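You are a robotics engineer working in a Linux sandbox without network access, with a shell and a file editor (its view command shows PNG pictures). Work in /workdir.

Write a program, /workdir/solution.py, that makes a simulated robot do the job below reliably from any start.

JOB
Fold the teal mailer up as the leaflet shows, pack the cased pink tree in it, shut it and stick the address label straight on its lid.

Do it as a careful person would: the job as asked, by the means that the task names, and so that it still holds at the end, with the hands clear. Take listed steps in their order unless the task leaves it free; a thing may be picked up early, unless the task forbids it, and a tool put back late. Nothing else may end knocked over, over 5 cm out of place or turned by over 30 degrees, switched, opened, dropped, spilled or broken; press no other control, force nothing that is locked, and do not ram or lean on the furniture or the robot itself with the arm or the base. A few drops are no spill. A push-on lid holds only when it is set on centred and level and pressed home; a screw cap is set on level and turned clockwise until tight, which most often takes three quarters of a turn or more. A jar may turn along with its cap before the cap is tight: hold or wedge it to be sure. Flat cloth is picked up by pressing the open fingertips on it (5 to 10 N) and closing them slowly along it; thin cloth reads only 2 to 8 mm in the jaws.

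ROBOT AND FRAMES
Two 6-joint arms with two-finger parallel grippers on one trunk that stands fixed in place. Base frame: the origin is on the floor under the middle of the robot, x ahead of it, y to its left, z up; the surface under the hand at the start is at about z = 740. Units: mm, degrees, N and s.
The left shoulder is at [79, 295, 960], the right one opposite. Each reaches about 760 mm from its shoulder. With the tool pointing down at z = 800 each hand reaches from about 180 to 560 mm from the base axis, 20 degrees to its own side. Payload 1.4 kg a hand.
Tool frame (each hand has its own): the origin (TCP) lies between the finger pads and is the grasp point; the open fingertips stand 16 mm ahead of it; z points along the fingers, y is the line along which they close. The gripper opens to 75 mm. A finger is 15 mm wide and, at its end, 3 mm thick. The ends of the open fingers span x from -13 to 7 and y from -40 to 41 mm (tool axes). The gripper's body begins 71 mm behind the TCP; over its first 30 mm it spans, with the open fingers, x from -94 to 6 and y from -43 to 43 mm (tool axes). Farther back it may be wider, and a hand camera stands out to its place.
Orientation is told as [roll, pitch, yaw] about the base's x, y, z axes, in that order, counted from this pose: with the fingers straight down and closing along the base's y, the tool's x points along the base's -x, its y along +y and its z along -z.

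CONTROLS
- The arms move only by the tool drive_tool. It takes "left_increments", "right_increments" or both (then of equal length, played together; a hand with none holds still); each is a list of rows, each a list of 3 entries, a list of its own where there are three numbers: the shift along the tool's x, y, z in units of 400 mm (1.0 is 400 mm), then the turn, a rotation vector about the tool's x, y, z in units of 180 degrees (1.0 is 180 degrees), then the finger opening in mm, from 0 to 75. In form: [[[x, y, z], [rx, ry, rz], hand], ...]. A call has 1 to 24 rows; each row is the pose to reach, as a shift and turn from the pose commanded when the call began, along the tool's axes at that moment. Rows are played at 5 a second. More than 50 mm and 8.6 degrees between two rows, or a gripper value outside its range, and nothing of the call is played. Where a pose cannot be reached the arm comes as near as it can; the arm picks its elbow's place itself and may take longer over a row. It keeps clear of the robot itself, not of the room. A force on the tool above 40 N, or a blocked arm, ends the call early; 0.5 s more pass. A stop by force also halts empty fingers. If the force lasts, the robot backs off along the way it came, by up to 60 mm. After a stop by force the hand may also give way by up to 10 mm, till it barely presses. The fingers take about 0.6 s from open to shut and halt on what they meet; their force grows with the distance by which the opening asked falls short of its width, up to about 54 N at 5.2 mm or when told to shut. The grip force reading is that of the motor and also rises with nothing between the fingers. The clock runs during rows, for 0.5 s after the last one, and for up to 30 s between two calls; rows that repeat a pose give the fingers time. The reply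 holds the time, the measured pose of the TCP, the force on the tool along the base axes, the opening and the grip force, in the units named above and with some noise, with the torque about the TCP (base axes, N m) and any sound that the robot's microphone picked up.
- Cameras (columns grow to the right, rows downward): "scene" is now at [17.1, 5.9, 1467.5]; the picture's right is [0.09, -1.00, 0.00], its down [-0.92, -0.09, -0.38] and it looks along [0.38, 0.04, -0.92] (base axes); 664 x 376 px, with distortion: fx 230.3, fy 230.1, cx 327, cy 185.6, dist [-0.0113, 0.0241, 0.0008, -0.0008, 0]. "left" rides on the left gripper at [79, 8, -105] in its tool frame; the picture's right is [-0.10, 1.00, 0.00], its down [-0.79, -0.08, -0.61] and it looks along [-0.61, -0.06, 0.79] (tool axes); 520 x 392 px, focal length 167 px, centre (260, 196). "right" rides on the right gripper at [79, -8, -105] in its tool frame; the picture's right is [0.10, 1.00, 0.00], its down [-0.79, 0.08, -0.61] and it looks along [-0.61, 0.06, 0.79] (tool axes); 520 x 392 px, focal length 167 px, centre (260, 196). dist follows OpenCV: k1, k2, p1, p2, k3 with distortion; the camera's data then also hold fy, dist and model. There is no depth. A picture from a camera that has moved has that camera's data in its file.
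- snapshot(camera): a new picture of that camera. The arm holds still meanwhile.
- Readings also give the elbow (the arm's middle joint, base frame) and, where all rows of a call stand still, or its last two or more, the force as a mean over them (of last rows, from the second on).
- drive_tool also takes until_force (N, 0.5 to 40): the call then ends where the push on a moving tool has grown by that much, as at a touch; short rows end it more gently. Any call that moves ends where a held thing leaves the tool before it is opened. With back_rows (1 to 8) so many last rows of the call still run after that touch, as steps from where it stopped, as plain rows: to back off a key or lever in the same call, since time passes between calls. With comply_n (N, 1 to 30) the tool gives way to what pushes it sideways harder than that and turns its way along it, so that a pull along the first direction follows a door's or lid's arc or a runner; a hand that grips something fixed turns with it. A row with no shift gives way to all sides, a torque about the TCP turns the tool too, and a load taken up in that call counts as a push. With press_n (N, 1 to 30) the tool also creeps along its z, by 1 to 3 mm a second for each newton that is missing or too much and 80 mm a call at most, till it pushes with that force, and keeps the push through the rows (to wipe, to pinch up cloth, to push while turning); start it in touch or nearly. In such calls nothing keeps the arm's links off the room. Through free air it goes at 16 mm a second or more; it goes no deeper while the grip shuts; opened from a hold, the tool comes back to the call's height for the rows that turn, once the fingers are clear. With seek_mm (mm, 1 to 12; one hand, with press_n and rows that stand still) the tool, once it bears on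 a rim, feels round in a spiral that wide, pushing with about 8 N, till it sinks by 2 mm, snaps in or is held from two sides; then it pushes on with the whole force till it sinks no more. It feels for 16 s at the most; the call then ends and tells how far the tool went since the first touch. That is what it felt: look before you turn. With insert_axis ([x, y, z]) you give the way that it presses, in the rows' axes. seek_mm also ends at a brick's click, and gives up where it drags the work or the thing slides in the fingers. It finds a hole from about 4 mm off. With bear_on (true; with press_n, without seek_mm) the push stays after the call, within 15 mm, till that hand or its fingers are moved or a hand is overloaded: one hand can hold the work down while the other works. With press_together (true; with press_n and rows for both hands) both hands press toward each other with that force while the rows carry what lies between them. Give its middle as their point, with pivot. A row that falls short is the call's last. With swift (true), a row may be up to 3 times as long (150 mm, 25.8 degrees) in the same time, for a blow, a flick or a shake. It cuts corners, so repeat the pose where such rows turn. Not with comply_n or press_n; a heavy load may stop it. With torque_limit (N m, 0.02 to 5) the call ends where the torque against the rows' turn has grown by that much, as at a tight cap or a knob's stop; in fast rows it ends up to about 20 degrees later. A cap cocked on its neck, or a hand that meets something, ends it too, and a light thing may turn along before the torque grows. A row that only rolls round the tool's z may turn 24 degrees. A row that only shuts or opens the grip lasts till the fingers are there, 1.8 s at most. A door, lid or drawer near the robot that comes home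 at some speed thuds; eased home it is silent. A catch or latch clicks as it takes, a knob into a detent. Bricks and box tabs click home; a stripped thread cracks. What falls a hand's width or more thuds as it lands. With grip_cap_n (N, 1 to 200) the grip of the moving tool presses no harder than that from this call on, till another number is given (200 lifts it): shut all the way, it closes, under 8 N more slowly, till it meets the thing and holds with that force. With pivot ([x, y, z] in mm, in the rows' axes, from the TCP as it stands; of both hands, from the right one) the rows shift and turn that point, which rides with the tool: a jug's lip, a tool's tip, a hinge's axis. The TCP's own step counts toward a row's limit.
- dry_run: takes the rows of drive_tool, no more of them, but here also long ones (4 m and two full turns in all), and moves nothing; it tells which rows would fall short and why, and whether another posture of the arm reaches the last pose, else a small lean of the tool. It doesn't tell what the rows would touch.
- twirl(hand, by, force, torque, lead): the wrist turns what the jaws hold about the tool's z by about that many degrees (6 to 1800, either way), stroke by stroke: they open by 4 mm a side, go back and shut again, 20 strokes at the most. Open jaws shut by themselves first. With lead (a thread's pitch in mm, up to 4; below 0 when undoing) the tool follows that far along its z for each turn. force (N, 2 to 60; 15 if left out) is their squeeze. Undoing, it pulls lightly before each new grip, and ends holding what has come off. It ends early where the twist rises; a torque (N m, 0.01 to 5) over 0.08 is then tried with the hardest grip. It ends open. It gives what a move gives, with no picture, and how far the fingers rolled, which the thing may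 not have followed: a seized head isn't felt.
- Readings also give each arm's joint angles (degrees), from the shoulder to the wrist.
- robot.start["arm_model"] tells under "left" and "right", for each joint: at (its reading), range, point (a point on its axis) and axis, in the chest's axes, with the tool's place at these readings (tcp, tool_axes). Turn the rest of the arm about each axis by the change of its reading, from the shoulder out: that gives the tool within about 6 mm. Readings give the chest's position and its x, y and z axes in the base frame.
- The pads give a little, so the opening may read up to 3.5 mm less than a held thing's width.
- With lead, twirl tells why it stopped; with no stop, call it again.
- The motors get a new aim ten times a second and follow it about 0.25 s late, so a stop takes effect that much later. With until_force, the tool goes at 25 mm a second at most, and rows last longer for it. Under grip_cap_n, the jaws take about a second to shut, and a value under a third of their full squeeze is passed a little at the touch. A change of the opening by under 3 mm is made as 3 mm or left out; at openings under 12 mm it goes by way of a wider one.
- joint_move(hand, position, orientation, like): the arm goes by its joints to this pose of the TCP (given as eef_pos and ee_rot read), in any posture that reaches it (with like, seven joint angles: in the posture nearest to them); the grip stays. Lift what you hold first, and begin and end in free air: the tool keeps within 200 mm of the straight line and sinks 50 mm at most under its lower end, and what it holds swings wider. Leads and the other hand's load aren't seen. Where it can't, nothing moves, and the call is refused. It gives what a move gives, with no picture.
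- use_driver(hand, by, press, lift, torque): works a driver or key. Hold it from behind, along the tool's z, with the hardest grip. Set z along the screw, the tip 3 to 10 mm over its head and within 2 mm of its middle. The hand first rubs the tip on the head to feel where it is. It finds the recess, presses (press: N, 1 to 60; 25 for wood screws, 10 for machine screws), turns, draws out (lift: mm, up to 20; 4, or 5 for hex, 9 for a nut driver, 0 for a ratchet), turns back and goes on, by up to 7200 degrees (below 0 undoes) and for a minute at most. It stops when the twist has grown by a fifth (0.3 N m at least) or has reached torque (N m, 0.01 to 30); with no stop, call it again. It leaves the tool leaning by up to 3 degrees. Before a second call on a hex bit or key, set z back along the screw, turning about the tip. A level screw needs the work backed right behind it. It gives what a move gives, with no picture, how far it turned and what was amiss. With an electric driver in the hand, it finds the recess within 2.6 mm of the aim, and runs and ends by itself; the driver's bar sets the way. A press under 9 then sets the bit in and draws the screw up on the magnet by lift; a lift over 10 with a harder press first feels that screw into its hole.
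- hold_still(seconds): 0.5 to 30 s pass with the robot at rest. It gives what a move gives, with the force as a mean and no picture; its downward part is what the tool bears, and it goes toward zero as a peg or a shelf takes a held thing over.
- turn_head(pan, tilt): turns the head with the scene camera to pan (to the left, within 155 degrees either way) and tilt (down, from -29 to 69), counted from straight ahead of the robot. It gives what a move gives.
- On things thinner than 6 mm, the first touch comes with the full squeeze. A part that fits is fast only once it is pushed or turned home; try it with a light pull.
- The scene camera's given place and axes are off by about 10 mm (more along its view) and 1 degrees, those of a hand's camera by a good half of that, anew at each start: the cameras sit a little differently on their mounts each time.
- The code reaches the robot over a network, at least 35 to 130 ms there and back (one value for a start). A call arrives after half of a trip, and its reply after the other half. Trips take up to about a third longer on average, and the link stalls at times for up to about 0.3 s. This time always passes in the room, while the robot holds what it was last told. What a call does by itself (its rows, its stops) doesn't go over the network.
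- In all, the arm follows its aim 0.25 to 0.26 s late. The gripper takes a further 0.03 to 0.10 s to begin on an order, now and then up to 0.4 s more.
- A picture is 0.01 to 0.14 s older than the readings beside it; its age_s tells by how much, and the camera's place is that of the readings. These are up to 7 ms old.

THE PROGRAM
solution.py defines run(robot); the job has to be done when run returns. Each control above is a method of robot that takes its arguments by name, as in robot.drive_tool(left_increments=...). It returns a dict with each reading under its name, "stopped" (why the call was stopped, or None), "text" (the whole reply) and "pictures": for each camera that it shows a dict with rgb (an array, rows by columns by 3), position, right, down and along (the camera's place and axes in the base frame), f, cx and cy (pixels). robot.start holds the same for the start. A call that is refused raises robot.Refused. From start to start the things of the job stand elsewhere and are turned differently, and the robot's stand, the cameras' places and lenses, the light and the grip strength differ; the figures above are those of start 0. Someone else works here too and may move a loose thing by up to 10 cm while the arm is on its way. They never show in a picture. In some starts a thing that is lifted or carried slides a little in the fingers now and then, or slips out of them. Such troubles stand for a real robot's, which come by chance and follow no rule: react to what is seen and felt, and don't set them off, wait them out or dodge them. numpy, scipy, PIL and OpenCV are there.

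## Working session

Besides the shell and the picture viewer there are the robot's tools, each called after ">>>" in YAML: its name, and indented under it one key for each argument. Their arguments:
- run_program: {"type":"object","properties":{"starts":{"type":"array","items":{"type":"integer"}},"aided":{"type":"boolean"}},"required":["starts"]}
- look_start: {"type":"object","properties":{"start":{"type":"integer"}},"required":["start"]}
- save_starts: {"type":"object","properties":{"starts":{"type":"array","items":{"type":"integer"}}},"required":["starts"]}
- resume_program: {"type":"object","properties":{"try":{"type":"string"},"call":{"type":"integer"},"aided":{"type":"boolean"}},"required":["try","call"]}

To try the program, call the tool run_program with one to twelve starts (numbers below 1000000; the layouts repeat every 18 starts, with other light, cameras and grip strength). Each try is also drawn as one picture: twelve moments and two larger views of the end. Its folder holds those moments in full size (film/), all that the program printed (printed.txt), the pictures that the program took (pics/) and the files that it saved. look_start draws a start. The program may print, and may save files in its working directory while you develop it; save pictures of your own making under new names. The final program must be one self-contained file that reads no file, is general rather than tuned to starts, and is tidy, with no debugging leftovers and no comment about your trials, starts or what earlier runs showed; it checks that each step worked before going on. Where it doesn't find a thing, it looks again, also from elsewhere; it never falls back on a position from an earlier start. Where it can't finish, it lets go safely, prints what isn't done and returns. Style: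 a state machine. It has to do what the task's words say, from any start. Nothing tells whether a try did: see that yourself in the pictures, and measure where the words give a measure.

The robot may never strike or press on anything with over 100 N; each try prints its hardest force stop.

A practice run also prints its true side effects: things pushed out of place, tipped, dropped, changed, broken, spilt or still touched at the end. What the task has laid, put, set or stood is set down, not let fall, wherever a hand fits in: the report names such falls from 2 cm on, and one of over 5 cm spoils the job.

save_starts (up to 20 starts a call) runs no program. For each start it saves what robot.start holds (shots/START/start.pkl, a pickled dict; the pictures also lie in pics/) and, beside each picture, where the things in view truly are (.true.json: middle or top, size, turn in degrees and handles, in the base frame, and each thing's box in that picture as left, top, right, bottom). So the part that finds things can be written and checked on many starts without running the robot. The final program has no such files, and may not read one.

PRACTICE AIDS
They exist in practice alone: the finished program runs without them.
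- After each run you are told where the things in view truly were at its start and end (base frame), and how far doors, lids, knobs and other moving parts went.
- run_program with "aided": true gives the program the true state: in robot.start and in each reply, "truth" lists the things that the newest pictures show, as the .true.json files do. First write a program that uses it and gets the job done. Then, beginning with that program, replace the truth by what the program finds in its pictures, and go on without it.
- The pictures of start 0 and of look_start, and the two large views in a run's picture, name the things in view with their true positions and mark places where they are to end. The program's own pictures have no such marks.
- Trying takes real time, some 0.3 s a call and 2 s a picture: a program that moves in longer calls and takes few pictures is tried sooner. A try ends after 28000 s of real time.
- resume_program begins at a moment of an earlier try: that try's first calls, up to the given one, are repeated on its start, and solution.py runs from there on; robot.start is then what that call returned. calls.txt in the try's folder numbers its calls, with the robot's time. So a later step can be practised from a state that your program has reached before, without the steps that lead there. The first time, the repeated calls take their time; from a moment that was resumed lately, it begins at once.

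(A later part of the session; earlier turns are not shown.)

```bash
cd /workdir; cat src/h_hands.py src/j_mover.py
```

```text
from g_paths import *

# ---------------------------------------------------------------------------
# Single actions of the hands
# ---------------------------------------------------------------------------

NOBODY = (np.array([[0, 0, 1e4]]), np.zeros(1))
LEVEL = np.array([1, 1, 0])
FOLLOWED = 0.8   # share of a dragging fingertip's way that the card follows


def bending(angles):
    """The share of a full bend's moment that a crease takes on its way from the first of these angles."""
    return (np.maximum(angles - angles[0], 0) / (140 - angles[0])) ** 0.7


class Hands(Body):
    def folds(self, side):
        """The crease angles, with that side named left."""
        return self.belief.folds[SAME_SIDE[side]]

    def park(self, hand):
        """Take a hand out of the way. There, in free air, it shows whether its command is still known."""
        pose = posed((300, 430 * SIDE[hand], 1020), 25 * SIDE[hand], -20)
        for _ in range(2):
            if norm((self.aim(hand) - pose)[:3, 3]) > 10:
                self.travel(hand, pose)
            if abs(self.arms[hand].goal - self.arms[hand].q).max() > 1.5:
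                self.arms[hand].adopt()

    def approach(self, plan):
        """Go to the first pose of a plan, and look from there to place the hand exactly."""
        self.travel(plan.hand, plan.poses[0], plan.path.gaps[0])
        if not self.look(plan.hand).good and not self.look('scene').good:
            raise Trouble('the mailer is not as it should be')
        self.arms[plan.hand].contact = plan.contact
        plan.refresh()
        self.settle(plan.hand, plan.poses[0])

    def follow(self, plan, first, last, gap=None, **options):
        gap = plan.path.gaps[first:last] if gap is None else gap
        return self.go(plan.hand, plan.poses[first:last], gap, **options)

    def bear(self, hand, newtons):
        self.go(hand, self.aim(hand), force=pressing(newtons), rest=1)

    def withdraw(self, hand, distance=30):
        self.go(hand, self.aim(hand) @ shift(0, 0, -distance))

    def hold(self, plan):
        """Hold the mailer, by a grip on its card or with shut fingertips."""
        if plan.path.gaps.any():
            self.take_card(plan)
            self.follow(plan, 2, 3, gap=0, pace=8, turn=3)
            if 'front' in plan.path.touching:
                self.belief.expect_fold('front', 90, 2)
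        else:
            self.approach(plan)
            self.follow(plan, 1, 2, pace=8)
        self.bear(plan.hand, plan.path.press)
        plan.place = self.tool(plan.hand)

    def leave(self, plan):
        """End a hold."""
        if plan.path.gaps.any():
            self.release(plan)
            if 'front' in plan.path.touching and not self.belief.locked[INDEX['front']]:
                self.belief.expect_fold('front', 85, 3)
        else:
            self.let_go(plan.hand)

    def back_off(self, hand):
        """Whatever a hand was doing at the card, take its push off, open it and draw it back."""
        arm = self.arms[hand]
        if self.clearance(hand, arm.q, arm.opening)[:2].min() < 15:
            with suppress(Trouble):
                self.go(hand, self.tool(hand), sliding=True)
                self.grip(hand, arm.opening + 24 * (arm.opening > 1), rest=2, grip_cap_n=200)
                self.go(hand, self.aim(hand) @ shift(0, 0, -45), sliding=True, pace=10)

    def lag(self, hand, direction):
        """How far the tool trails its aim along a direction, and the push that would make up for it."""
        arm = self.arms[hand]
        lag = (apply(self.aim(hand), arm.contact) - apply(self.tool(hand), arm.contact)) @ direction
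        lever = levers(hand, arm.q, apply(arm.measured, arm.contact)) @ direction
        return lag, lag / (1e3 * lever ** 2 @ (1 / STIFFNESS + np.radians(FLEX)))

    def braced(self, hand, poses, gap, force, holder, **options):
        """Move a tool. The hand on a holder's plan, if there is one, pushes back; where the mailer gives way
        all the same, the tool goes after it."""
        if not holder:
            return self.go(hand, poses, gap, force, sliding=True, **options)
        other, share = holder.hand, holder.path.lever * LEVEL
        drift = apply(self.tool(other), PAD) - apply(holder.place, PAD)
        stroke = Stroke(shift(share * drift) @ poses, gap, force)
        brace = Stroke(len(stroke.poses) * [self.aim(other)], force=pressing(holder.path.press) - share * force)
        self.move({other: brace, hand: stroke}, **options)

    def strive(self, hand, poses, gaps, pushes, limit=8.0, ways=None, holder=None, bias=0):
        """Follow poses against about these forces along the way; push more or less as the tool trails or leads.
        Returns how far it trails at the end."""
        arm, extra = self.arms[hand], 0.0
        if ways is None:
            ways = unit(np.diff(apply(np.concatenate([[self.aim(hand)], poses]), arm.contact), axis=0))
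        steps = list(zip(poses, np.broadcast_to(gaps, len(poses)), np.broadcast_to(pushes, len(poses)), ways))
        for i, (pose, gap, push, way) in enumerate(steps):
            for _ in range(4):
                force = np.clip(push + extra, -1, limit)
                self.braced(hand, pose, gap, force * way + bias, holder, pace=10, turn=4, rest=1)
                lag, missing = self.lag(hand, way)
                extra = np.clip(extra + 0.8 * missing, -1 - push, limit - push)
                if lag < (4.5 if i < len(steps) - 1 else 1.2) or force == limit:
                    break
        return lag

    def drag(self, plans, boxes):
        """Slide the mailer through these poses under a fingertip of each hand. The tips slip a little,
        so each part of the way begins with a look."""
        for plan in plans:
            self.hold(plan)
        for i, box in enumerate([*boxes, boxes[-1], boxes[-1]]):
            start, strokes = self.belief.box, {}
            miss = spot(inv(start) @ box)
            if i >= len(boxes) and norm(miss * (1, 1, 2.5)) < 7:
                break
            tips = np.array([apply(self.tool(plan.hand), TIP) for plan in plans])
            for plan, tip, way in zip(plans, tips, (carry(box @ inv(start), tips) - tips) / FOLLOWED):
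                pose = shift(way) @ nudge(vec(0, 0, 0, 0, 0, miss[2]), apply(self.aim(plan.hand), TIP))
                force = plan.path.press * (0.5 * way / max(norm(way), 8) - (0, 0, 1))
                strokes[plan.hand] = Stroke([self.aim(plan.hand), pose @ self.aim(plan.hand)], force=force)
            self.move(strokes, pace=10, turn=3, rest=1)
            moved = tips + FOLLOWED * (np.array([apply(self.tool(plan.hand), TIP) for plan in plans]) - tips)
            turn = wrap(atand(*(moved[1] - moved[0])[1::-1]) - atand(*(tips[1] - tips[0])[1::-1]))
            self.belief.expect_box(shift(moved.mean(0)) @ spin(0, 0, turn) @ shift(-tips.mean(0)) @ start, 4, 2.5)
            if not any(self.look(camera).good for camera in ('scene', *SIDE)):
                break
        for plan in plans:
            self.let_go(plan.hand)
        self.belief.expect_box(None, 2, 1)

    def let_go(self, hand, height=15):
        """Take the push off a fingertip where it is, and lift it."""
        here = self.tool(hand)
        self.go(hand, [here, shift(0, 0, height) @ here], rest=1)

    def take_card(self, plan):
        """Shut the fingers on the card at a plan's second pose."""
        self.approach(plan)
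        self.follow(plan, 1, 2, pace=10, rest=1)
        self.grip(plan.hand, 12, rest=0, grip_cap_n=45)
        self.grip(plan.hand, 0, rest=4)
        if not 1 < self.arms[plan.hand].opening < 9:
            raise Trouble('the fingers have missed the card')

    def release(self, plan):
        """Let go of the card, and draw the hand off it the way it came."""
        hand = plan.hand
        self.go(hand, self.tool(hand))
        self.grip(hand, plan.path.gaps[0], rest=2, grip_cap_n=200)
        self.go(hand, self.aim(hand) @ inv(plan.local[1]) @ plan.local[0])

    def steer(self, plan, boxes):
        """Slide the mailer through these poses by its front wall."""
        self.take_card(plan)
        hold = inv(self.belief.box) @ plan.poses[2]
        self.go(plan.hand, boxes @ hold, pace=15, turn=4, rest=1)
        self.settle(plan.hand)
        self.belief.expect_box(boxes[-1], 4, 3)
        self.release(plan)

    def pinch(self, plan):
        """Crease a flat panel, so that its edge stands off the table."""
        hand, arm, gaps = plan.hand, self.arms[plan.hand], plan.path.gaps
        self.approach(plan)
        self.settle(hand, plan.poses[1])
        self.follow(plan, 2, 3)
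        self.bear(hand, plan.path.press)
        self.grip(hand, gaps[3], rest=1, grip_cap_n=14)
        inward = unit(apply(plan.poses[2], arm.contact) - apply(plan.poses[2], arm.contact * (1, -1, 1)))
        force = plan.path.press * (0.15 * inward - (0, 0, 1))
        with suppress(Slip):
            self.follow(plan, 3, -3, force=force, turn=2.5)
            if arm.opening > gaps[-1] + 0.7:
                self.follow(plan, -3, None, force=force, turn=3, rest=10)
            self.go(hand, self.tool(hand))
        self.grip(hand, 75, rest=1, grip_cap_n=200)
        self.go(hand, [shift(0, 0, 10) @ self.tool(hand), plan.poses[0]])

    def roll(self, plan, stiffness=0):
        """Take a panel between the fingers, bend it over, bring it back to its rest and let go.
        The stiffness is the force that a full bend takes at the plan's point of contact."""
        hand, angles = plan.hand, plan.path.folds[:, plan.path.crease]
        top = angles.argmax() + 1
        self.take_card(plan)
        if stiffness:
            self.strive(hand, plan.poses[2:top], 0, stiffness * bending(angles[2:top]))
        else:
            self.follow(plan, 2, top, gap=0, force=pressing(plan.path.press), pace=15, turn=4)
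        self.wait(10)
        self.follow(plan, top, -1, gap=0, pace=15, turn=4)
        self.grip(hand, plan.path.gaps[-1], grip_cap_n=200)
        self.follow(plan, -1, None)

    def poke(self, plan, stiffness, weight=0):
        """Push a panel round with a fingertip, lean on it with a weight if one is given, and ease it back."""
        holder, angles = plan.holder, plan.path.folds[:, plan.path.crease]
        ways = self.tangents(plan, PANELS[plan.path.crease].name)
        self.approach(plan)
        self.strive(plan.hand, plan.poses[1:], 0, stiffness * bending(angles[1:]), 2 * stiffness, ways[1:], holder)
        if weight:
            self.follow(plan, -1, None, force=weight * unit(ways[-1] + pressing(1.3)), rest=3)
        self.wait(3)
        self.braced(plan.hand, plan.poses[angles > rest_angle(angles[-1]) - 15][::-1], 0, (0, 0, 0), holder, pace=10)
        self.withdraw(plan.hand, 35)

    def tangents(self, plan, crease):
        """For each stage, the way in which the end of a wall moves as it rises."""
        i = INDEX[crease]
        normals = np.array([folded(folds)[i, :3, 2] for folds in plan.path.folds])
        return normals @ (self.belief.box @ MIRROR[plan.side])[:3, :3].T

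    def roll_top(self, plan):
        hand, ways = plan.hand, self.tangents(plan, 'left outer')
        self.approach(plan)
        self.settle(hand, plan.poses[1])
        self.look(hand)
        self.follow(plan, 2, 5, pace=8, rest=1)
        self.follow(plan, 5, 6, gap=0, rest=3, grip_cap_n=200)
        if not 1 < self.arms[hand].opening < 9:
            raise Trouble('the fingers have missed the side')
        self.follow(plan, 6, 10, gap=0, force=pressing(3), pace=10, turn=4)
        self.wait(10)
        self.follow(plan, 10, 12, gap=0, pace=10, turn=4)
        self.strive(hand, plan.poses[12:15], 0, 1.5, 4, ways[12:15])
        self.follow(plan, 15, 16, gap=0, pace=10, turn=4)
        self.grip(hand, plan.path.gaps[-1])
        self.follow(plan, -1, None)

    def close_side(self, plan):
        """Tells if the tabs have clicked home."""
        hand, gaps, ways = plan.hand, plan.path.gaps, self.tangents(plan, 'left outer')
        inward, down, extra, clicks = ways[6], pressing(1), 0.0, self.clicks

        def reach(stage, gap, force, rest=2):
            self.go(hand, plan.poses[stage], gap, force, sliding=True, pace=8, turn=4, rest=rest)

        self.approach(plan)
        self.follow(plan, 1, 3, pace=10, grip_cap_n=25)
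        self.strive(hand, plan.poses[3:7], 75, 1.8, 4, ways[3:7])
        for i in (7, 8):
            reach(i, gaps[i], 1.2 * inward)
        for i, push in zip(range(9, 13), (1, 2, 2.5, 2.5)):
            for attempt in range(4):
                gap = gaps[i - 1] if attempt == 0 and i > 9 else gaps[i]
                reach(i, gap, 0.8 * inward + (push + extra) * down)
                lag, missing = self.lag(hand, down)
                extra = np.clip(extra + 0.8 * missing, -push, 8)
                if lag < 3 and gap == gaps[i]:
                    break
        for squeeze in (14, 10, 18, 14, 22, 12):
            reach(13, 22, 2 * down)
            self.grip(hand, 0, rest=6, grip_cap_n=20)
            reach(14, 0, 0 * down, 4)
            if self.clicks == clicks and self.arms[hand].opening < 13:
                self.grip(hand, 0, rest=4, grip_cap_n=squeeze)
                reach(15, 0, 16 * down)
                reach(16, 0, 19 * down, 3)
            if self.clicks > clicks:
                break
            self.go(hand, self.tool(hand), 22, sliding=True)
        self.go(hand, self.tool(hand), sliding=True)
        if self.clicks > clicks:
            self.grip(hand, 24, rest=2, grip_cap_n=200)
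            self.go(hand, plan.poses[[15, 17]], pace=10)
        else:
            self.grip(hand, 75, rest=4, grip_cap_n=200)
            self.go(hand, plan.poses[[9, 7, 4, 1, 0]], pace=10)
        return self.clicks > clicks

    def close_lid(self, plan):
        hand, gaps, ways = plan.hand, plan.path.gaps, self.tangents(plan, 'lid')
        inward = np.cross(ways, self.belief.box[:3, 1])
        self.approach(plan)
        self.settle(hand, plan.poses[1])
        self.strive(hand, plan.poses[2:5], gaps[2:5], (2, 3.5, 4.5), 9, inward[2:5])
        for i, push in zip(range(5, 10), (3.5, 2.8, 2, 1.2, 0.8)):
            self.strive(hand, plan.poses[i:i + 1], gaps[i], 1.3, 5, ways[i:i + 1], bias=push * inward[i])
        for i in (10, 11):
            self.follow(plan, i, i + 1, force=2.5 * ways[i], sliding=True, pace=5, turn=4, rest=1)
        for share in (0.4, 1):
            self.follow(plan, 12, 13, force=pressing(share * plan.path.press), pace=5, rest=2)
        self.wait(10)
        self.follow(plan, 12, 13, rest=1)
        self.follow(plan, 13, None, pace=5)
from itertools import chain
from h_hands import *

# ---------------------------------------------------------------------------
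# Bringing the mailer to where the hands can work on it
# ---------------------------------------------------------------------------

SPACING = np.array([20.0, 20.0, 10.0])
LATTICE = (np.arange(240, 521, SPACING[0]), np.arange(-160, 321, SPACING[1]), np.arange(-180, 180, SPACING[2]))
SPOTS = grid(*LATTICE)
BOXES = on_table(*SPOTS.T)
EFFORT = np.array([1, 1, 2.5])   # mm of a fingertip's way for a mm or a degree of the mailer's
DRAG_POINTS = np.array([(0, 115, CARD), (0, -115, CARD), (-25, 0, CARD), (175, 50, CARD), (175, -50, CARD)])


def difference(spots, start):
    d = spots - start
    return vec(d[..., 0], d[..., 1], wrap(d[..., 2]))


def lattice_links():
    """Pairs of neighbouring spots."""
    index = np.arange(len(SPOTS)).reshape([len(axis) for axis in LATTICE])
    pairs = np.vstack([np.c_[index.ravel(), np.roll(index, step, (0, 1, 2)).ravel()]
                       for step in grid(*3 * [(-1, 0, 1)]).astype(int) if step.any()])
    return pairs[(abs(difference(SPOTS[pairs[:, 0]], SPOTS[pairs[:, 1]])) <= SPACING).all(1)]


LINKS = lattice_links()


class Option:
    """One way to share a job out: a path for one hand, and paths on which the other could hold the mailer."""

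    def __init__(self, hand, side, path, folds, holds=()):
        self.hand, self.side, self.path = hand, side, path
        mirror = SAME_SIDE[OTHER[hand]]
        passing = path.folds[1::2, SAME_SIDE[side]][:, mirror]
        self.holds = [hold for make in holds if (hold := make(folds[mirror], passing))]

    def leeway(self, body, boxes):
        room, other = self.path.leeway(body, self.hand, self.side, boxes), OTHER[self.hand]
        held = np.full(len(boxes), 0.0 if self.holds else 12.0)
        for hold in self.holds:
            short = held < np.minimum(room, 5)
            held[short] = np.maximum(held[short], hold.leeway(body, other, other, boxes[short]))
        return np.minimum(room, held)


class Mover(Hands):
    def overview(self):
        """A picture of the scene with both hands out of the way, and its camera's pose."""
        for hand in SIDE:
            self.park(hand)
        view = self.snapshot('scene')
        return view, self.camera('scene', view)

    def review(self, guesses=()):
        """Look at the mailer, and search the table if it is not where it should be."""
        view, camera = self.overview()
        if not self.look('scene', view, guesses).good:
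            found = find_mailer(view, camera, self.belief.folds, self.both_arms(), spot(self.belief.box), 60)
            self.belief.expect_box(found, 8, 4)
            if not self.look('scene', view, guesses).good:
                raise Trouble('the mailer is not to be made out')

    def free_round(self, boxes, folds):
        """How far the mailer at these poses is from other things, or from tipping off the table."""
        points = apply(folded(folds)[RIM_PANEL[::5]], RIM[::5])
        support = carry(boxes, grid((-25, 25), (-60, 60), [0]))[..., 0].min(-1) - self.room.edge
        things = [self.room.obstacles(carry(part, points)).min(-1) for part in np.array_split(boxes, 1 + len(boxes) // 2000)]
        return np.minimum(np.concatenate(things), support)

    def routes(self):
        """Room round the mailer at each spot, the cost of getting there, and the spot before."""
        free = self.free_round(BOXES, self.belief.folds)
        toll = 1 + 4 * np.exp(-np.maximum(free, -12) / 8) + 1e3 * (free < -8)
        near = norm(difference(SPOTS, spot(self.belief.box)) * EFFORT)
        first = np.flatnonzero(near < near.min() + 20)
        lengths = np.r_[norm(difference(*SPOTS[LINKS.T]) * EFFORT), near[first] + 1]
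        sources, targets = np.r_[LINKS[:, 0], 0 * first + len(SPOTS)], np.r_[LINKS[:, 1], first]
        graph = csr_array((lengths * toll[targets], (sources, targets)), 2 * (len(SPOTS) + 1,))
        cost, before = csgraph.dijkstra(graph, indices=len(SPOTS), return_predecessors=True)
        return free, cost[:-1], before

    def route(self, goal, before):
        """Poses from the present one to a spot, smoothed and evenly spaced."""
        steps = [goal]
        while before[steps[0]] < len(SPOTS):
            steps.insert(0, before[steps[0]])
        spots = np.vstack([spot(self.belief.box), SPOTS[steps]])
        spots[:, 2] = np.unwrap(spots[:, 2], period=360)
        spots[1:-1] = (spots[:-2] + 2 * spots[1:-1] + spots[2:]) / 4
        way = np.r_[0, np.cumsum(norm(np.diff(spots, axis=0) * EFFORT))]
        marks = np.linspace(0, way[-1], int(way[-1] / 35) + 2)
        return on_table(*[np.interp(marks, way, column) for column in spots.T])

    def drag_plans(self, boxes):
        """Plans for a fingertip of each hand on the flat card, well apart, or None."""
        folds, stages = self.belief.folds, np.concatenate([boxes[:1], boxes])
        tips = carry(boxes, DRAG_POINTS)
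        flat = (abs(DRAG_POINTS[:, 0]) < 59) | (self.belief.fold('back') < 4)
        usable = np.flatnonzero(flat & (tips[..., 0].min(0) > self.room.edge + 15))
        awkward = abs(tips[..., 0] - 400).max(0)
        pairs = [(a, b) for a in usable for b in usable if (tips[:, a, 1] - tips[:, b, 1]).min() > 50]
        pairs.sort(key=lambda p: awkward[list(p)].sum() - 1.5 * norm(DRAG_POINTS[p[0]] - DRAG_POINTS[p[1]]))
        for pair in pairs[:4]:
            plans, others = [], NOBODY
            for hand, point in zip(SIDE, DRAG_POINTS[list(pair)]):
                path = hold_path(folds, [point], ('bottom', 'lid', 'left outer', 'right outer'), 7, 42, len(boxes))
                plans.append(Plan(self, hand, 'left', path, stages, others))
                if plans[-1].slack < 0:
                    break
                others = plans[-1].balls()
            else:
                return plans

    def steer_plan(self, boxes):
        plans = [Plan(self, hand, hand, handle_path(self.folds(hand), len(boxes)), np.concatenate([boxes[:1], boxes]),
                      self.balls(OTHER[hand])) for hand in SIDE]
        return min((plan for plan in plans if plan.slack >= 0), key=lambda plan: plan.cost, default=None)

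    def advance(self, boxes):
        """Move the mailer along as much of a route as the hands can follow in one go; tells if that was all of it."""
        upright = self.belief.fold('front') > 60
        for count in range(min(len(boxes), 12 if upright else 5), 1, -1):
            plans = (self.steer_plan if upright else self.drag_plans)(boxes[:count])
            if plans:
                (self.steer if upright else self.drag)(plans, boxes[1:count])
                return count == len(boxes)
        raise Trouble('no hand can move the mailer')

    def bring(self, goal):
        """Move the mailer to a spot of the lattice, or as near as a few goes bring it."""
        for _ in range(9):
            arrived = self.advance(self.route(goal, self.routes()[2]))
            self.review()
            if arrived and norm(difference(SPOTS[goal], spot(self.belief.box)) * EFFORT) < 18:
                return

    def cast(self, options, box, tolerance):
        """A plan for the working hand, with one for its holder where the option asks for it, or None."""
        plans = [(Plan(self, option.hand, option.side, option.path, box,
                       NOBODY if option.holds else self.balls(OTHER[option.hand])), option) for option in options]
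        for plan, option in sorted(plans, key=lambda pair: pair[0].cost):
            if plan.slack < tolerance:
                continue
            if not option.holds:
                return plan
            hand, worker = OTHER[plan.hand], tuple(np.concatenate(part) for part in zip(*plan.balls()))
            for path in option.holds:
                plan.holder = Plan(self, hand, hand, path, box, (len(path.gaps) - 1) * [NOBODY] + [worker])
                if plan.holder.slack >= tolerance:
                    return plan

    def best_spot(self, options, later):
        """A spot that suits these options, and as many of the jobs that follow as can share it."""
        free, cost, _ = self.routes()
        spots = np.flatnonzero((free > 8) & (cost < 5e3) & (abs(SPOTS[:, 2]) <= 60))
        rooms = [np.full(len(SPOTS), 99.0)]
        for job in chain([options], later):
            room = np.full(len(SPOTS), -99.0)
            room[spots] = np.max([option.leeway(self, BOXES[spots]) for option in job], 0)
            spots = spots[room[spots] > 1]
            if not len(spots):
                break
            rooms.append(np.minimum(rooms[-1], room))
        merit = np.sum([np.where(room > 1, 6 + np.minimum(room, 12) / len(rooms), 0) for room in rooms[1:]], 0) - cost / 60
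        merit[(rooms[1:] or [0 * cost])[0] <= 1] = -np.inf
        for tolerance in (0, -2):
            left = merit.copy()
            for _ in range(12):
                goal = left.argmax()
                if left[goal] > -np.inf and self.cast(options, BOXES[goal], tolerance):
                    return goal
                left[norm(difference(SPOTS, SPOTS[goal]) * EFFORT) < 40] = -np.inf
        raise Trouble('there is no place where the hands can do it')

    def arrange(self, options, later=()):
        """A plan for a job; the mailer is first moved if it does not lie well for any of the options."""
        for tolerance in (-0.5, -2, -2.5):
            plan = self.cast(options(), self.belief.box, tolerance)
            if plan:
                return plan
            self.bring(self.best_spot(options(), later))
        raise Trouble('the mailer does not come to lie where the hands can do it')
```

```bash
cd /workdir; cat src/i_case.py src/k_label.py src/l_job.py
```

```text
from j_mover import *

# ---------------------------------------------------------------------------
# Fetching things, and moving the tree's case
# ---------------------------------------------------------------------------

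CASE_BALLS = np.c_[grid((-35, -12, 12, 35), (-10, 10), (18, 24)), np.full(16, 18)]
WORK_CENTRE = np.array([380, 50])


class CaseHandler(Mover):
    def see(self, name, camera):
        view = self.snapshot(camera)
        return FINDERS[name](view, self.camera(camera, view))

    def seek(self, name):
        """Find a thing with the scene camera, or else from above with the hands; tells if it was found."""
        pose = FINDERS[name](*self.overview())
        for hand, s in SIDE.items():
            for x, y in ((520, 300), (480, 120), (380, 400)):
                if pose is None:
                    with suppress(Trouble):
                        self.travel(hand, posed((x, s * y, 930), pitch=-25), 75)
                        pose = self.see(name, hand)
            self.park(hand)
        setattr(self.room, name, pose)
        return pose is not None

    def errand(self, name, make):
        """The best plan to fetch a thing along the path that `make` gives for its pose, or None."""
        box = self.belief.box
        with self.room.without(name) as pose:
            path = make(self.belief.folds, inv(box) @ pose)
            return self.cast([Option(hand, 'left', path, self.belief.folds) for hand in SIDE], box, -2)

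    def deliveries(self, name, make, count, folds):
        """Options for the end of an errand, by those ways on which its first `count` stages can be done."""
        box, options = self.belief.box, []
        with self.room.without(name) as pose:
            path = make(folds, inv(box) @ pose)
            for hand in SIDE:
                taking, leaving = path.part(slice(count)), path.part(slice(count, None))
                leaving.slack[:, Plan(self, hand, 'left', taking, box, NOBODY).slacks < -1] = -99
                options.append(Option(hand, 'left', leaving, folds))
        return options

    def case_plan(self, target):
        return self.errand('tree', lambda folds, origin: case_path(folds, origin, inv(self.belief.box) @ target))

    def remoteness(self, places):
        """How far the case at these poses is from where the work is done."""
        return norm(carry(places, outline(54, 30, 20, 5))[..., :2] - WORK_CENTRE).min(-1)

    def lay_bys(self):
        """Free places for the case, those farthest from the work first."""
        places = on_table(*grid(np.arange(self.room.edge + 45, 680, 15), np.arange(100, 520, 15), np.arange(0, 180, 15)).T)
        rim = carry(places, np.vstack([outline(54, 30, 20, 5), outline(22, 48, 20, 3)]))
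        card = card_distance(self.belief.box @ folded(self.belief.folds), rim).min(0)
        with self.room.without('tree'):
            free = np.minimum(self.room.obstacles(rim), card - 10).min(1)
        order = np.argsort(-np.minimum(self.remoteness(places), 380) - np.minimum(free, 40))
        order = order[(free[order] > 12) & (rim[order, :, 0].min(1) > self.room.edge + 12)]
        holds = places[order, None] @ posed((0, 0, 25), *choices((0, 180), (-30, 0, 30)), at=PAD)
        return places[order[joint_margin(self.belief.joints('left', holds)).max(1) > 8]]

    def move_case(self, target):
        """Pick the case up where it is seen to lie, and set it down at a pose."""
        for _ in range(5):
            plan, believed = self.case_plan(target), self.room.tree
            if plan is None:
                raise Trouble('no hand can move the case')
            hand, arm = plan.hand, self.arms[plan.hand]
            self.park(OTHER[hand])
            self.travel(hand, plan.poses[0], 75)
            self.settle(hand)
            self.room.tree = self.see('tree', hand)
            if self.room.tree is None:
                raise Trouble('the case is not where it was')
            if norm(spot(inv(believed) @ self.room.tree)) < 8:
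                break
        grasp, put = self.room.tree @ inv(believed) @ plan.poses[1], plan.poses[2]
        self.go(hand, [grasp @ shift(0, 0, -45), grasp], pace=12, rest=1)
        self.grip(hand, 0, rest=6, grip_cap_n=18)
        if not 35 < arm.opening < 60:
            raise Trouble('the fingers have missed the case')
        self.room.tree, arm.held = None, np.c_[carry(inv(put) @ target, CASE_BALLS[:, :3]), CASE_BALLS[:, 3]]
        try:
            self.go(hand, shift(0, 0, 20) @ grasp, pace=10)
            self.set_down(hand, put)
        except Trouble:
            if arm.opening > 35:
                self.set_down(hand, grasp)
            raise
        finally:
            arm.held = arm.held[:0]
        self.room.tree = target

    def set_down(self, hand, pose):
        self.travel(hand, shift(0, 0, 20) @ pose)
        self.settle(hand, shift(0, 0, 8) @ pose)
        self.go(hand, pose, force=pressing(2), pace=5, rest=1)
        self.go(hand, self.tool(hand))
        self.grip(hand, 63, rest=3, grip_cap_n=200)
        self.go(hand, shift(0, 0, 75) @ pose)
from i_case import *

# ---------------------------------------------------------------------------
# The address label
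# ---------------------------------------------------------------------------

STUCK = shift(2, -15, WALL)   # the label on the lid, where the leaflet draws it
NIP = -27.0                   # the fingertips hold the label up to here, from its middle
FREE = LABEL[0] / 2 - NIP
DROOP = 5


def label_path(folds, feeder):
    """The fingers nip the end that overhangs the feeder, one above and one below. On the lid the free end
    touches first; the hand swings down round it, and then draws its lower finger out."""
    flip, pitch, slant, slope = choices((1, -1), (-30, -15, 0, 15, 30), (25, 33, 41, 50, 58), (28, 36, 45))

    def nip(x, z, tilt, above=0):
        return posed(vec(x, 0, z), 90 * flip, pitch, -flip * (90 - tilt)) @ shift(0, flip * above, 0)

    def swing(angle, height=0):
        return STUCK @ nip(NIP + FREE * (1 - cosd(angle)), FREE * sind(angle) + height, slope)

    origin, steep = feeder @ shift(0, 0, LABEL_HEIGHT), slope + DROOP
    return Path([(origin @ nip(NIP - back, z, slant), gap, folds) for back, z, gap in ((40, 6, 26), (0, 0, 26), (25, 75, 0))]
                + [(pose, 0, folds) for pose in (swing(steep, 45), swing(steep, 5), swing(steep),
                                                 swing(steep * 2 / 3), swing(steep / 3), swing(4))]
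                + [(STUCK @ nip(NIP - back, z, slope, 6), 12, folds) for back, z in ((0, 5), (28, 4), (45, 25))],
                ('lid', 'front', 'tuck'), bias=slant / 15 + slope / 15 + abs(pitch) / 30)


def dab_path(folds):
    """Two fingertips press the label down, bit by bit from its far end."""
    yaw, pitch = choices((0, 180), np.arange(-45, 46, 9))
    return Path([(STUCK @ posed((x, 0, z), yaw, pitch), 28, folds) for x in np.linspace(35, -35, 6) for z in (12, 0)],
                ['lid'], bias=abs(pitch) / 15, press=7)


class Labeller(CaseHandler):
    def see_label(self):
        """Look at the feeder from above; gives the pose of the label on it, or None."""
        hand = HAND[np.sign(self.room.feeder[1, 3])]
        views = self.room.feeder @ posed((-10, 0, 135), *choices(range(-90, 91, 15), (-20, 0, 20)))
        self.travel(hand, views[joint_margin(self.belief.joints(hand, views)).argmax()], 75)
        view = self.snapshot(hand)
        near = spot(self.room.feeder) + grid(*2 * [np.arange(-40, 41, 8)], np.arange(-20, 21, 10))
        tints, camera = Tints(view), self.camera(hand, view)
        found = FEEDER.find(tints, camera, near)
        return None if found is None else LABEL_ON_FEEDER.find(tints, camera, spot(found)[None], (4, 4, 4))

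    def take_label(self, plan):
        hand = plan.hand
        self.travel(hand, plan.poses[0], plan.path.gaps[0])
        self.settle(hand)
        self.follow(plan, 1, 2, pace=6, rest=1)
        self.grip(hand, 0, rest=4, grip_cap_n=20)
        self.follow(plan, 2, 3, sliding=True, pace=5)

    def lay_label(self, plan):
        hand, other = plan.hand, OTHER[plan.hand]
        self.travel(hand, plan.poses[3])
        self.look(hand)
        self.settle(hand, plan.poses[4])
        self.follow(plan, 5, 9, pace=4, rest=1)
        path = hold_path(self.belief.folds, apply(STUCK, grid((10, 22), [0], [0])), ['lid'], press=6)
        pin = Plan(self, other, 'left', path, self.belief.box, tuple(np.concatenate(part) for part in zip(*plan.balls()[8:])))
        if pin.slack > -2:
            self.hold(pin)
        self.follow(plan, 9, 10, sliding=True, rest=2, grip_cap_n=200)
        for i in (10, 11):
            self.follow(plan, i, i + 1, sliding=True, pace=4, rest=1)
        self.park(hand)
        if pin.slack > -2:
            self.leave(pin)
        self.park(other)

    def dab(self, plan):
        self.approach(plan)
        for up, down in zip(plan.poses[::2], plan.poses[1::2]):
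            self.go(plan.hand, [up, down, down], force=np.outer((0, 0, 1), pressing(plan.path.press)), pace=8, rest=2)
            self.go(plan.hand, [down, up], pace=8)
        self.withdraw(plan.hand)
from collections import Counter
from functools import partial
from k_label import *

# ---------------------------------------------------------------------------
# The state machine
# ---------------------------------------------------------------------------

SHUT = {'lid': 90.5, 'back': 90.5, 'tuck': 89, 'left wing': 89, 'right wing': 89}


class State:
    """A state's work tells whether it has succeeded; then the next state follows. Otherwise the machine
    goes back to the fallback, or stays, until the state's tries are used up."""

    def __init__(self, name, work, tries=3, fallback=None, optional=False):
        self.name, self.work, self.tries, self.fallback, self.optional = name, work, tries, fallback or name, optional


class Fold(State):
    """A hand acts along a path until the first crease of those that it leaves bent has come far enough
    (with `watched`, the sum of so many). Firm creases stay as they are from then on."""

    def __init__(self, name, makers, act, leaves, enough, side=None, holds=(), any_hand=False, watched=1, firm=False,
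                 **more):
        super().__init__(name, self.fold, **more)
        self.makers, self.act, self.leaves, self.enough = makers, act, leaves, enough
        self.sides, self.holds, self.any_hand = [side] if side else list(SIDE), holds, any_hand
        self.watched, self.firm = watched, firm

    def outcome(self, side=None):
        mirror = SAME_SIDE[side or self.sides[0]]
        return {PANELS[mirror[INDEX[name]]].name: angle for name, angle in self.leaves.items()}

    def reached(self, folds):
        return sum(folds[INDEX[name]] for name in list(self.outcome())[:self.watched]) >= self.enough

    def options(self, folds):
        paths = [(side, make(folds[SAME_SIDE[side]])) for side in self.sides for make in self.makers]
        return [Option(hand, side, path, folds, self.holds) for side, path in paths if path
                for hand in (SIDE if self.any_hand else [side])]

    def fold(self, job):
        belief = job.belief
        if self.reached(belief.folds):
            return True
        plan = job.arrange(lambda: self.options(belief.folds), job.outlook())
        hoped = self.outcome(plan.side)
        before = {name: belief.fold(name) for name in hoped}
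        bends = plan.path.folds.max(0)[SAME_SIDE[plan.side]]
        sprung = {name: max(before[name], rest_angle(bends[INDEX[name]])) for name in hoped}
        if not self.firm:
            crease = PANELS[SAME_SIDE[plan.side][plan.path.crease]].name
            hoped[crease] = min(hoped[crease], sprung[crease])
        job.doubts = [before, {name: (before[name] + hoped[name]) / 2 for name in hoped}, sprung, hoped]
        if plan.holder:
            job.hold(plan.holder)
        felt = self.act(job, plan)
        for name, angle in (sprung if felt is False else hoped).items():
            belief.expect_fold(name, angle, 1 if felt else 6)
        belief.expect_box(None, 2, 1.2)
        guesses = [] if felt else job.doubts[:3]
        job.look(plan.hand, guesses=guesses)
        job.park(plan.hand)
        if plan.holder:
            job.leave(plan.holder)
        if self.firm and felt is not False and self.reached(belief.folds):
            guesses = []
            for name, angle in hoped.items():
                belief.lock_fold(name, angle)
        job.review(guesses)
        job.doubts = []
        return self.reached(belief.folds)


class Job(Labeller):
    def __init__(self, robot):
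        super().__init__(robot)
        self.index, self.failures, self.doubts = 0, Counter(), []

    def run(self):
        while self.index < len(STATES):
            state = STATES[self.index]
            try:
                worked = state.work(self)
            except Trouble as trouble:
                print(f'{state.name}: {trouble}')
                worked = False
                self.recover()
            self.failures[state.name] += not worked
            spent = self.failures[state.name] >= state.tries
            if worked or spent and state.optional:
                self.index += 1
            elif spent:
                print('Not done:', '; '.join(state.name for state in STATES[self.index:]))
                return
            else:
                self.index = [state.name for state in STATES].index(state.fallback)
        print('The mailer is folded, packed, shut and labelled.')

    def recover(self):
        """Let go, first with the hand that presses less, and see how things stand."""
        for hand in sorted(SIDE, key=lambda hand: -self.arms[hand].force[2]):
            self.back_off(hand)
            with suppress(Trouble):
                self.park(hand)
        self.belief.expect_box(None, 6, 4)
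        with suppress(Trouble):
            self.review(self.doubts)
        self.doubts = []

    def outlook(self):
        """The options of the next few folds, for the creases as they will then stand."""
        folds = self.belief.folds
        for i, state in enumerate(STATES[self.index:self.index + 6]):
            if isinstance(state, Fold) and not state.reached(folds):
                if i:
                    yield state.options(folds)
                folds = creased(folds, **state.outcome())

    def mount_cameras(self):
        """Find where the hands' cameras sit."""
        for hand, s in SIDE.items():
            arm, best = self.arms[hand], 0
            for y, pitch in ((250, -45), (150, -25), (330, -10)):
                if best < 0.8:
                    self.travel(hand, posed((420, s * y, 1020), pitch=pitch))
                    shots = []
                    for gap in (0, 40, 75):
                        self.grip(hand, gap)
                        shots.append((self.snapshot(hand), arm.opening))
                    mount, share = fit_mount(arm.given_mount, shots)
                    if share > best:
                        arm.mount, best = mount, share
            self.park(hand)
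            if best < 0.5:
                return False
        return True

    def survey(self):
        """Find the mailer, and look at it from many sides, which shows how the arms truly stand."""
        view, camera = self.overview()
        self.room = Room(view, camera)
        self.belief.expect_box(find_mailer(view, camera, self.belief.folds, self.both_arms()), 8, 4)
        if not self.look('scene', view).good:
            return False
        middle = apply(self.belief.box, (30, 0, 0))
        for hand, s in SIDE.items():
            for x, y, z, yaw, pitch, roll in ((20, 60, 150, -20, -10, 0), (-20, 60, 110, -80, -15, 20),
                                              (0, 30, 100, -80, -15, -25), (20, 40, 90, 30, -10, -20),
                                              (30, 0, 80, -20, -30, 25), (-40, 90, 90, -120, 0, 0)):
                poses = posed(middle + (x, s * y, z) + grid((0, 50, 100), (0, s * 70), (0, 40)), s * yaw, pitch, s * roll)
                q = self.belief.joints(hand, poses)
                fine = (joint_margin(q) > 5) & (self.clearance(hand, q, 75).min(-1) > 15)
                if fine.any():
                    self.travel(hand, poses[fine.argmax()], 75)
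                    self.look(hand)
            self.park(hand)
        self.review()
        self.room = Room(*self.overview())
        for name in FINDERS:
            if getattr(self.room, name) is None:
                self.seek(name)
        return self.room.tree is not None and self.room.feeder is not None

    def clear_table(self):
        """Set the case aside, if that makes room for the work."""
        if self.room.tree is None and not self.seek('tree'):
            return False
        places = self.lay_bys()
        for place in places[self.remoteness(places) > self.remoteness(self.room.tree) + 50][:200:5]:
            if self.case_plan(place):
                self.move_case(place)
                self.review()
                break
        return True

    def packed(self):
        view, camera = self.overview()
        near = spot(self.belief.box @ PACKED) + grid(*2 * [np.arange(-24, 25, 8)], (-10, 0, 10, 170, 180, 190))
        return TREE_IN_MAILER.find(Tints(view), camera, near) is not None

    def pack(self):
        if not self.packed():
            if not self.seek('tree'):
                return False
            path = partial(case_path, target=PACKED)
            self.arrange(lambda: self.deliveries('tree', path, 2, self.belief.folds), self.outlook())
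            self.move_case(self.belief.box @ PACKED)
            self.belief.expect_box(None, 2, 1)
            self.review()
        self.room.tree = None
        return self.packed()

    def line_up(self):
        """Once it is shut the mailer cannot be steered, so it has to lie well for the label too."""
        def jobs():
            shut = creased(self.belief.folds, **SHUT)
            return STATES[self.index + 1].options(self.belief.folds), self.deliveries('feeder', label_path, 3, shut)

        def fine():
            return all(self.cast(options, self.belief.box, -0.5) for options in jobs())

        if not fine():
            first, second = jobs()
            self.bring(self.best_spot(first, [second]))
        return fine()

    def label_on_lid(self):
        view, camera = self.overview()
        near = spot(self.belief.box @ STUCK) + grid(*2 * [np.arange(-32, 33, 8)], np.arange(-20, 21, 10))
        return LABEL_ON_LID.find(Tints(view), camera, near) is not None

    def label(self):
        if not self.label_on_lid():
            seen = self.see_label()
            if seen is None:
                return self.seek('feeder') and False
            self.room.feeder = seen
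            plan = self.errand('feeder', label_path)
            if plan is None:
                raise Trouble('no hand can bring the label')
            self.take_label(plan)
            self.lay_label(plan)
        return self.label_on_lid()

    def smooth(self):
        folds = self.belief.folds
        plan = self.cast([Option(hand, 'left', dab_path(folds), folds) for hand in SIDE], self.belief.box, -2)
        if plan is None:
            return False
        self.dab(plan)
        self.review()
        return self.label_on_lid()


def back_rolls(last):
    """A maker for rolls of the back wall up to an angle, while that is a gain."""
    return lambda folds: back_roll(folds, last) if rest_angle(last) > folds[INDEX['back']] + 12 else None


ANY_HOLD = (fingertip_hold, front_hold)
CLOSED_SIDE = {'left inner': 100, 'left top': 80, 'left outer': 89.6, 'left front ear': 89.5, 'left back ear': 89.5,
               'front': 89, 'back': 85.5}
STATES = [
    State('find where the cameras sit', Job.mount_cameras, tries=2),
    State('survey the table', Job.survey),
    State('make room', Job.clear_table, optional=True),
    *[Fold(f'lift the {side} edge', [side_pinch], Job.pinch, {'left top': 18, 'left inner': 5}, 14, side, watched=2,
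           tries=5) for side in SIDE],
    Fold('crease the front wall', [front_pinch], Job.pinch, {'front': 40}, 31, tries=6),
    Fold('raise the front wall', [front_roll], Job.roll, {'front': 79}, 66, tries=4),
    Fold('crease the back wall', [back_pinch], Job.pinch, {'back': 12}, 8, tries=5),
    Fold('raise the back wall', [back_rolls(last) for last in (138, 120, 100)], partial(Job.roll, stiffness=3.4),
         {'back': 74, 'lid': 3, 'left wing': 5}, 62, holds=ANY_HOLD, tries=5),
    Fold('set the back wall', [partial(wall_poke, wall='back')], partial(Job.poke, stiffness=3, weight=18),
         {'back': 86, 'left back ear': -12, 'right back ear': -12}, 81, holds=ANY_HOLD, optional=True),
    *[Fold(f'fold in the {side} {wall} ear', [partial(ear_poke, wall=wall)], partial(Job.poke, stiffness=1.7),
           {f'left {wall} ear': 79}, 66, side, ANY_HOLD, tries=4) for side in SIDE for wall in ('back', 'front')],
    Fold('straighten the back wall', [partial(wall_poke, wall='back', last=97)], partial(Job.poke, stiffness=3),
         {'back': 86}, 84, holds=ANY_HOLD[::-1], tries=1, optional=True),
    *[state for side in SIDE for state in (
        Fold(f'crease the top of the {side} side', [top_roll], Job.roll_top,
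             {'left top': 57, 'left inner': 14, 'left outer': 26}, 52, side, [front_hold], watched=2, tries=4),
        Fold(f'close the {side} side', [side_close], Job.close_side, CLOSED_SIDE, 92, side, [front_hold], firm=True,
             tries=4))],
    State('pack the tree', Job.pack, tries=5),
    Fold('bend the tuck flap', [tuck_poke], partial(Job.poke, stiffness=3.5), {'tuck': 70}, 52, holds=[wing_hold],
         firm=True, tries=4),
    *[Fold(f'bend the {side} wing', [wing_poke], partial(Job.poke, stiffness=3), {'left wing': 87}, 76, side,
           [tuck_hold], firm=True, tries=5) for side in SIDE],
    State('line the mailer up', Job.line_up, optional=True),
    Fold('shut the lid', [lid_close], Job.close_lid, SHUT, 82, firm=True, tries=4, fallback='bend the left wing'),
    State('lay the label on the lid', Job.label),
    State('press the label down', Job.smooth)]


def run(robot):
    Job(robot).run()
```

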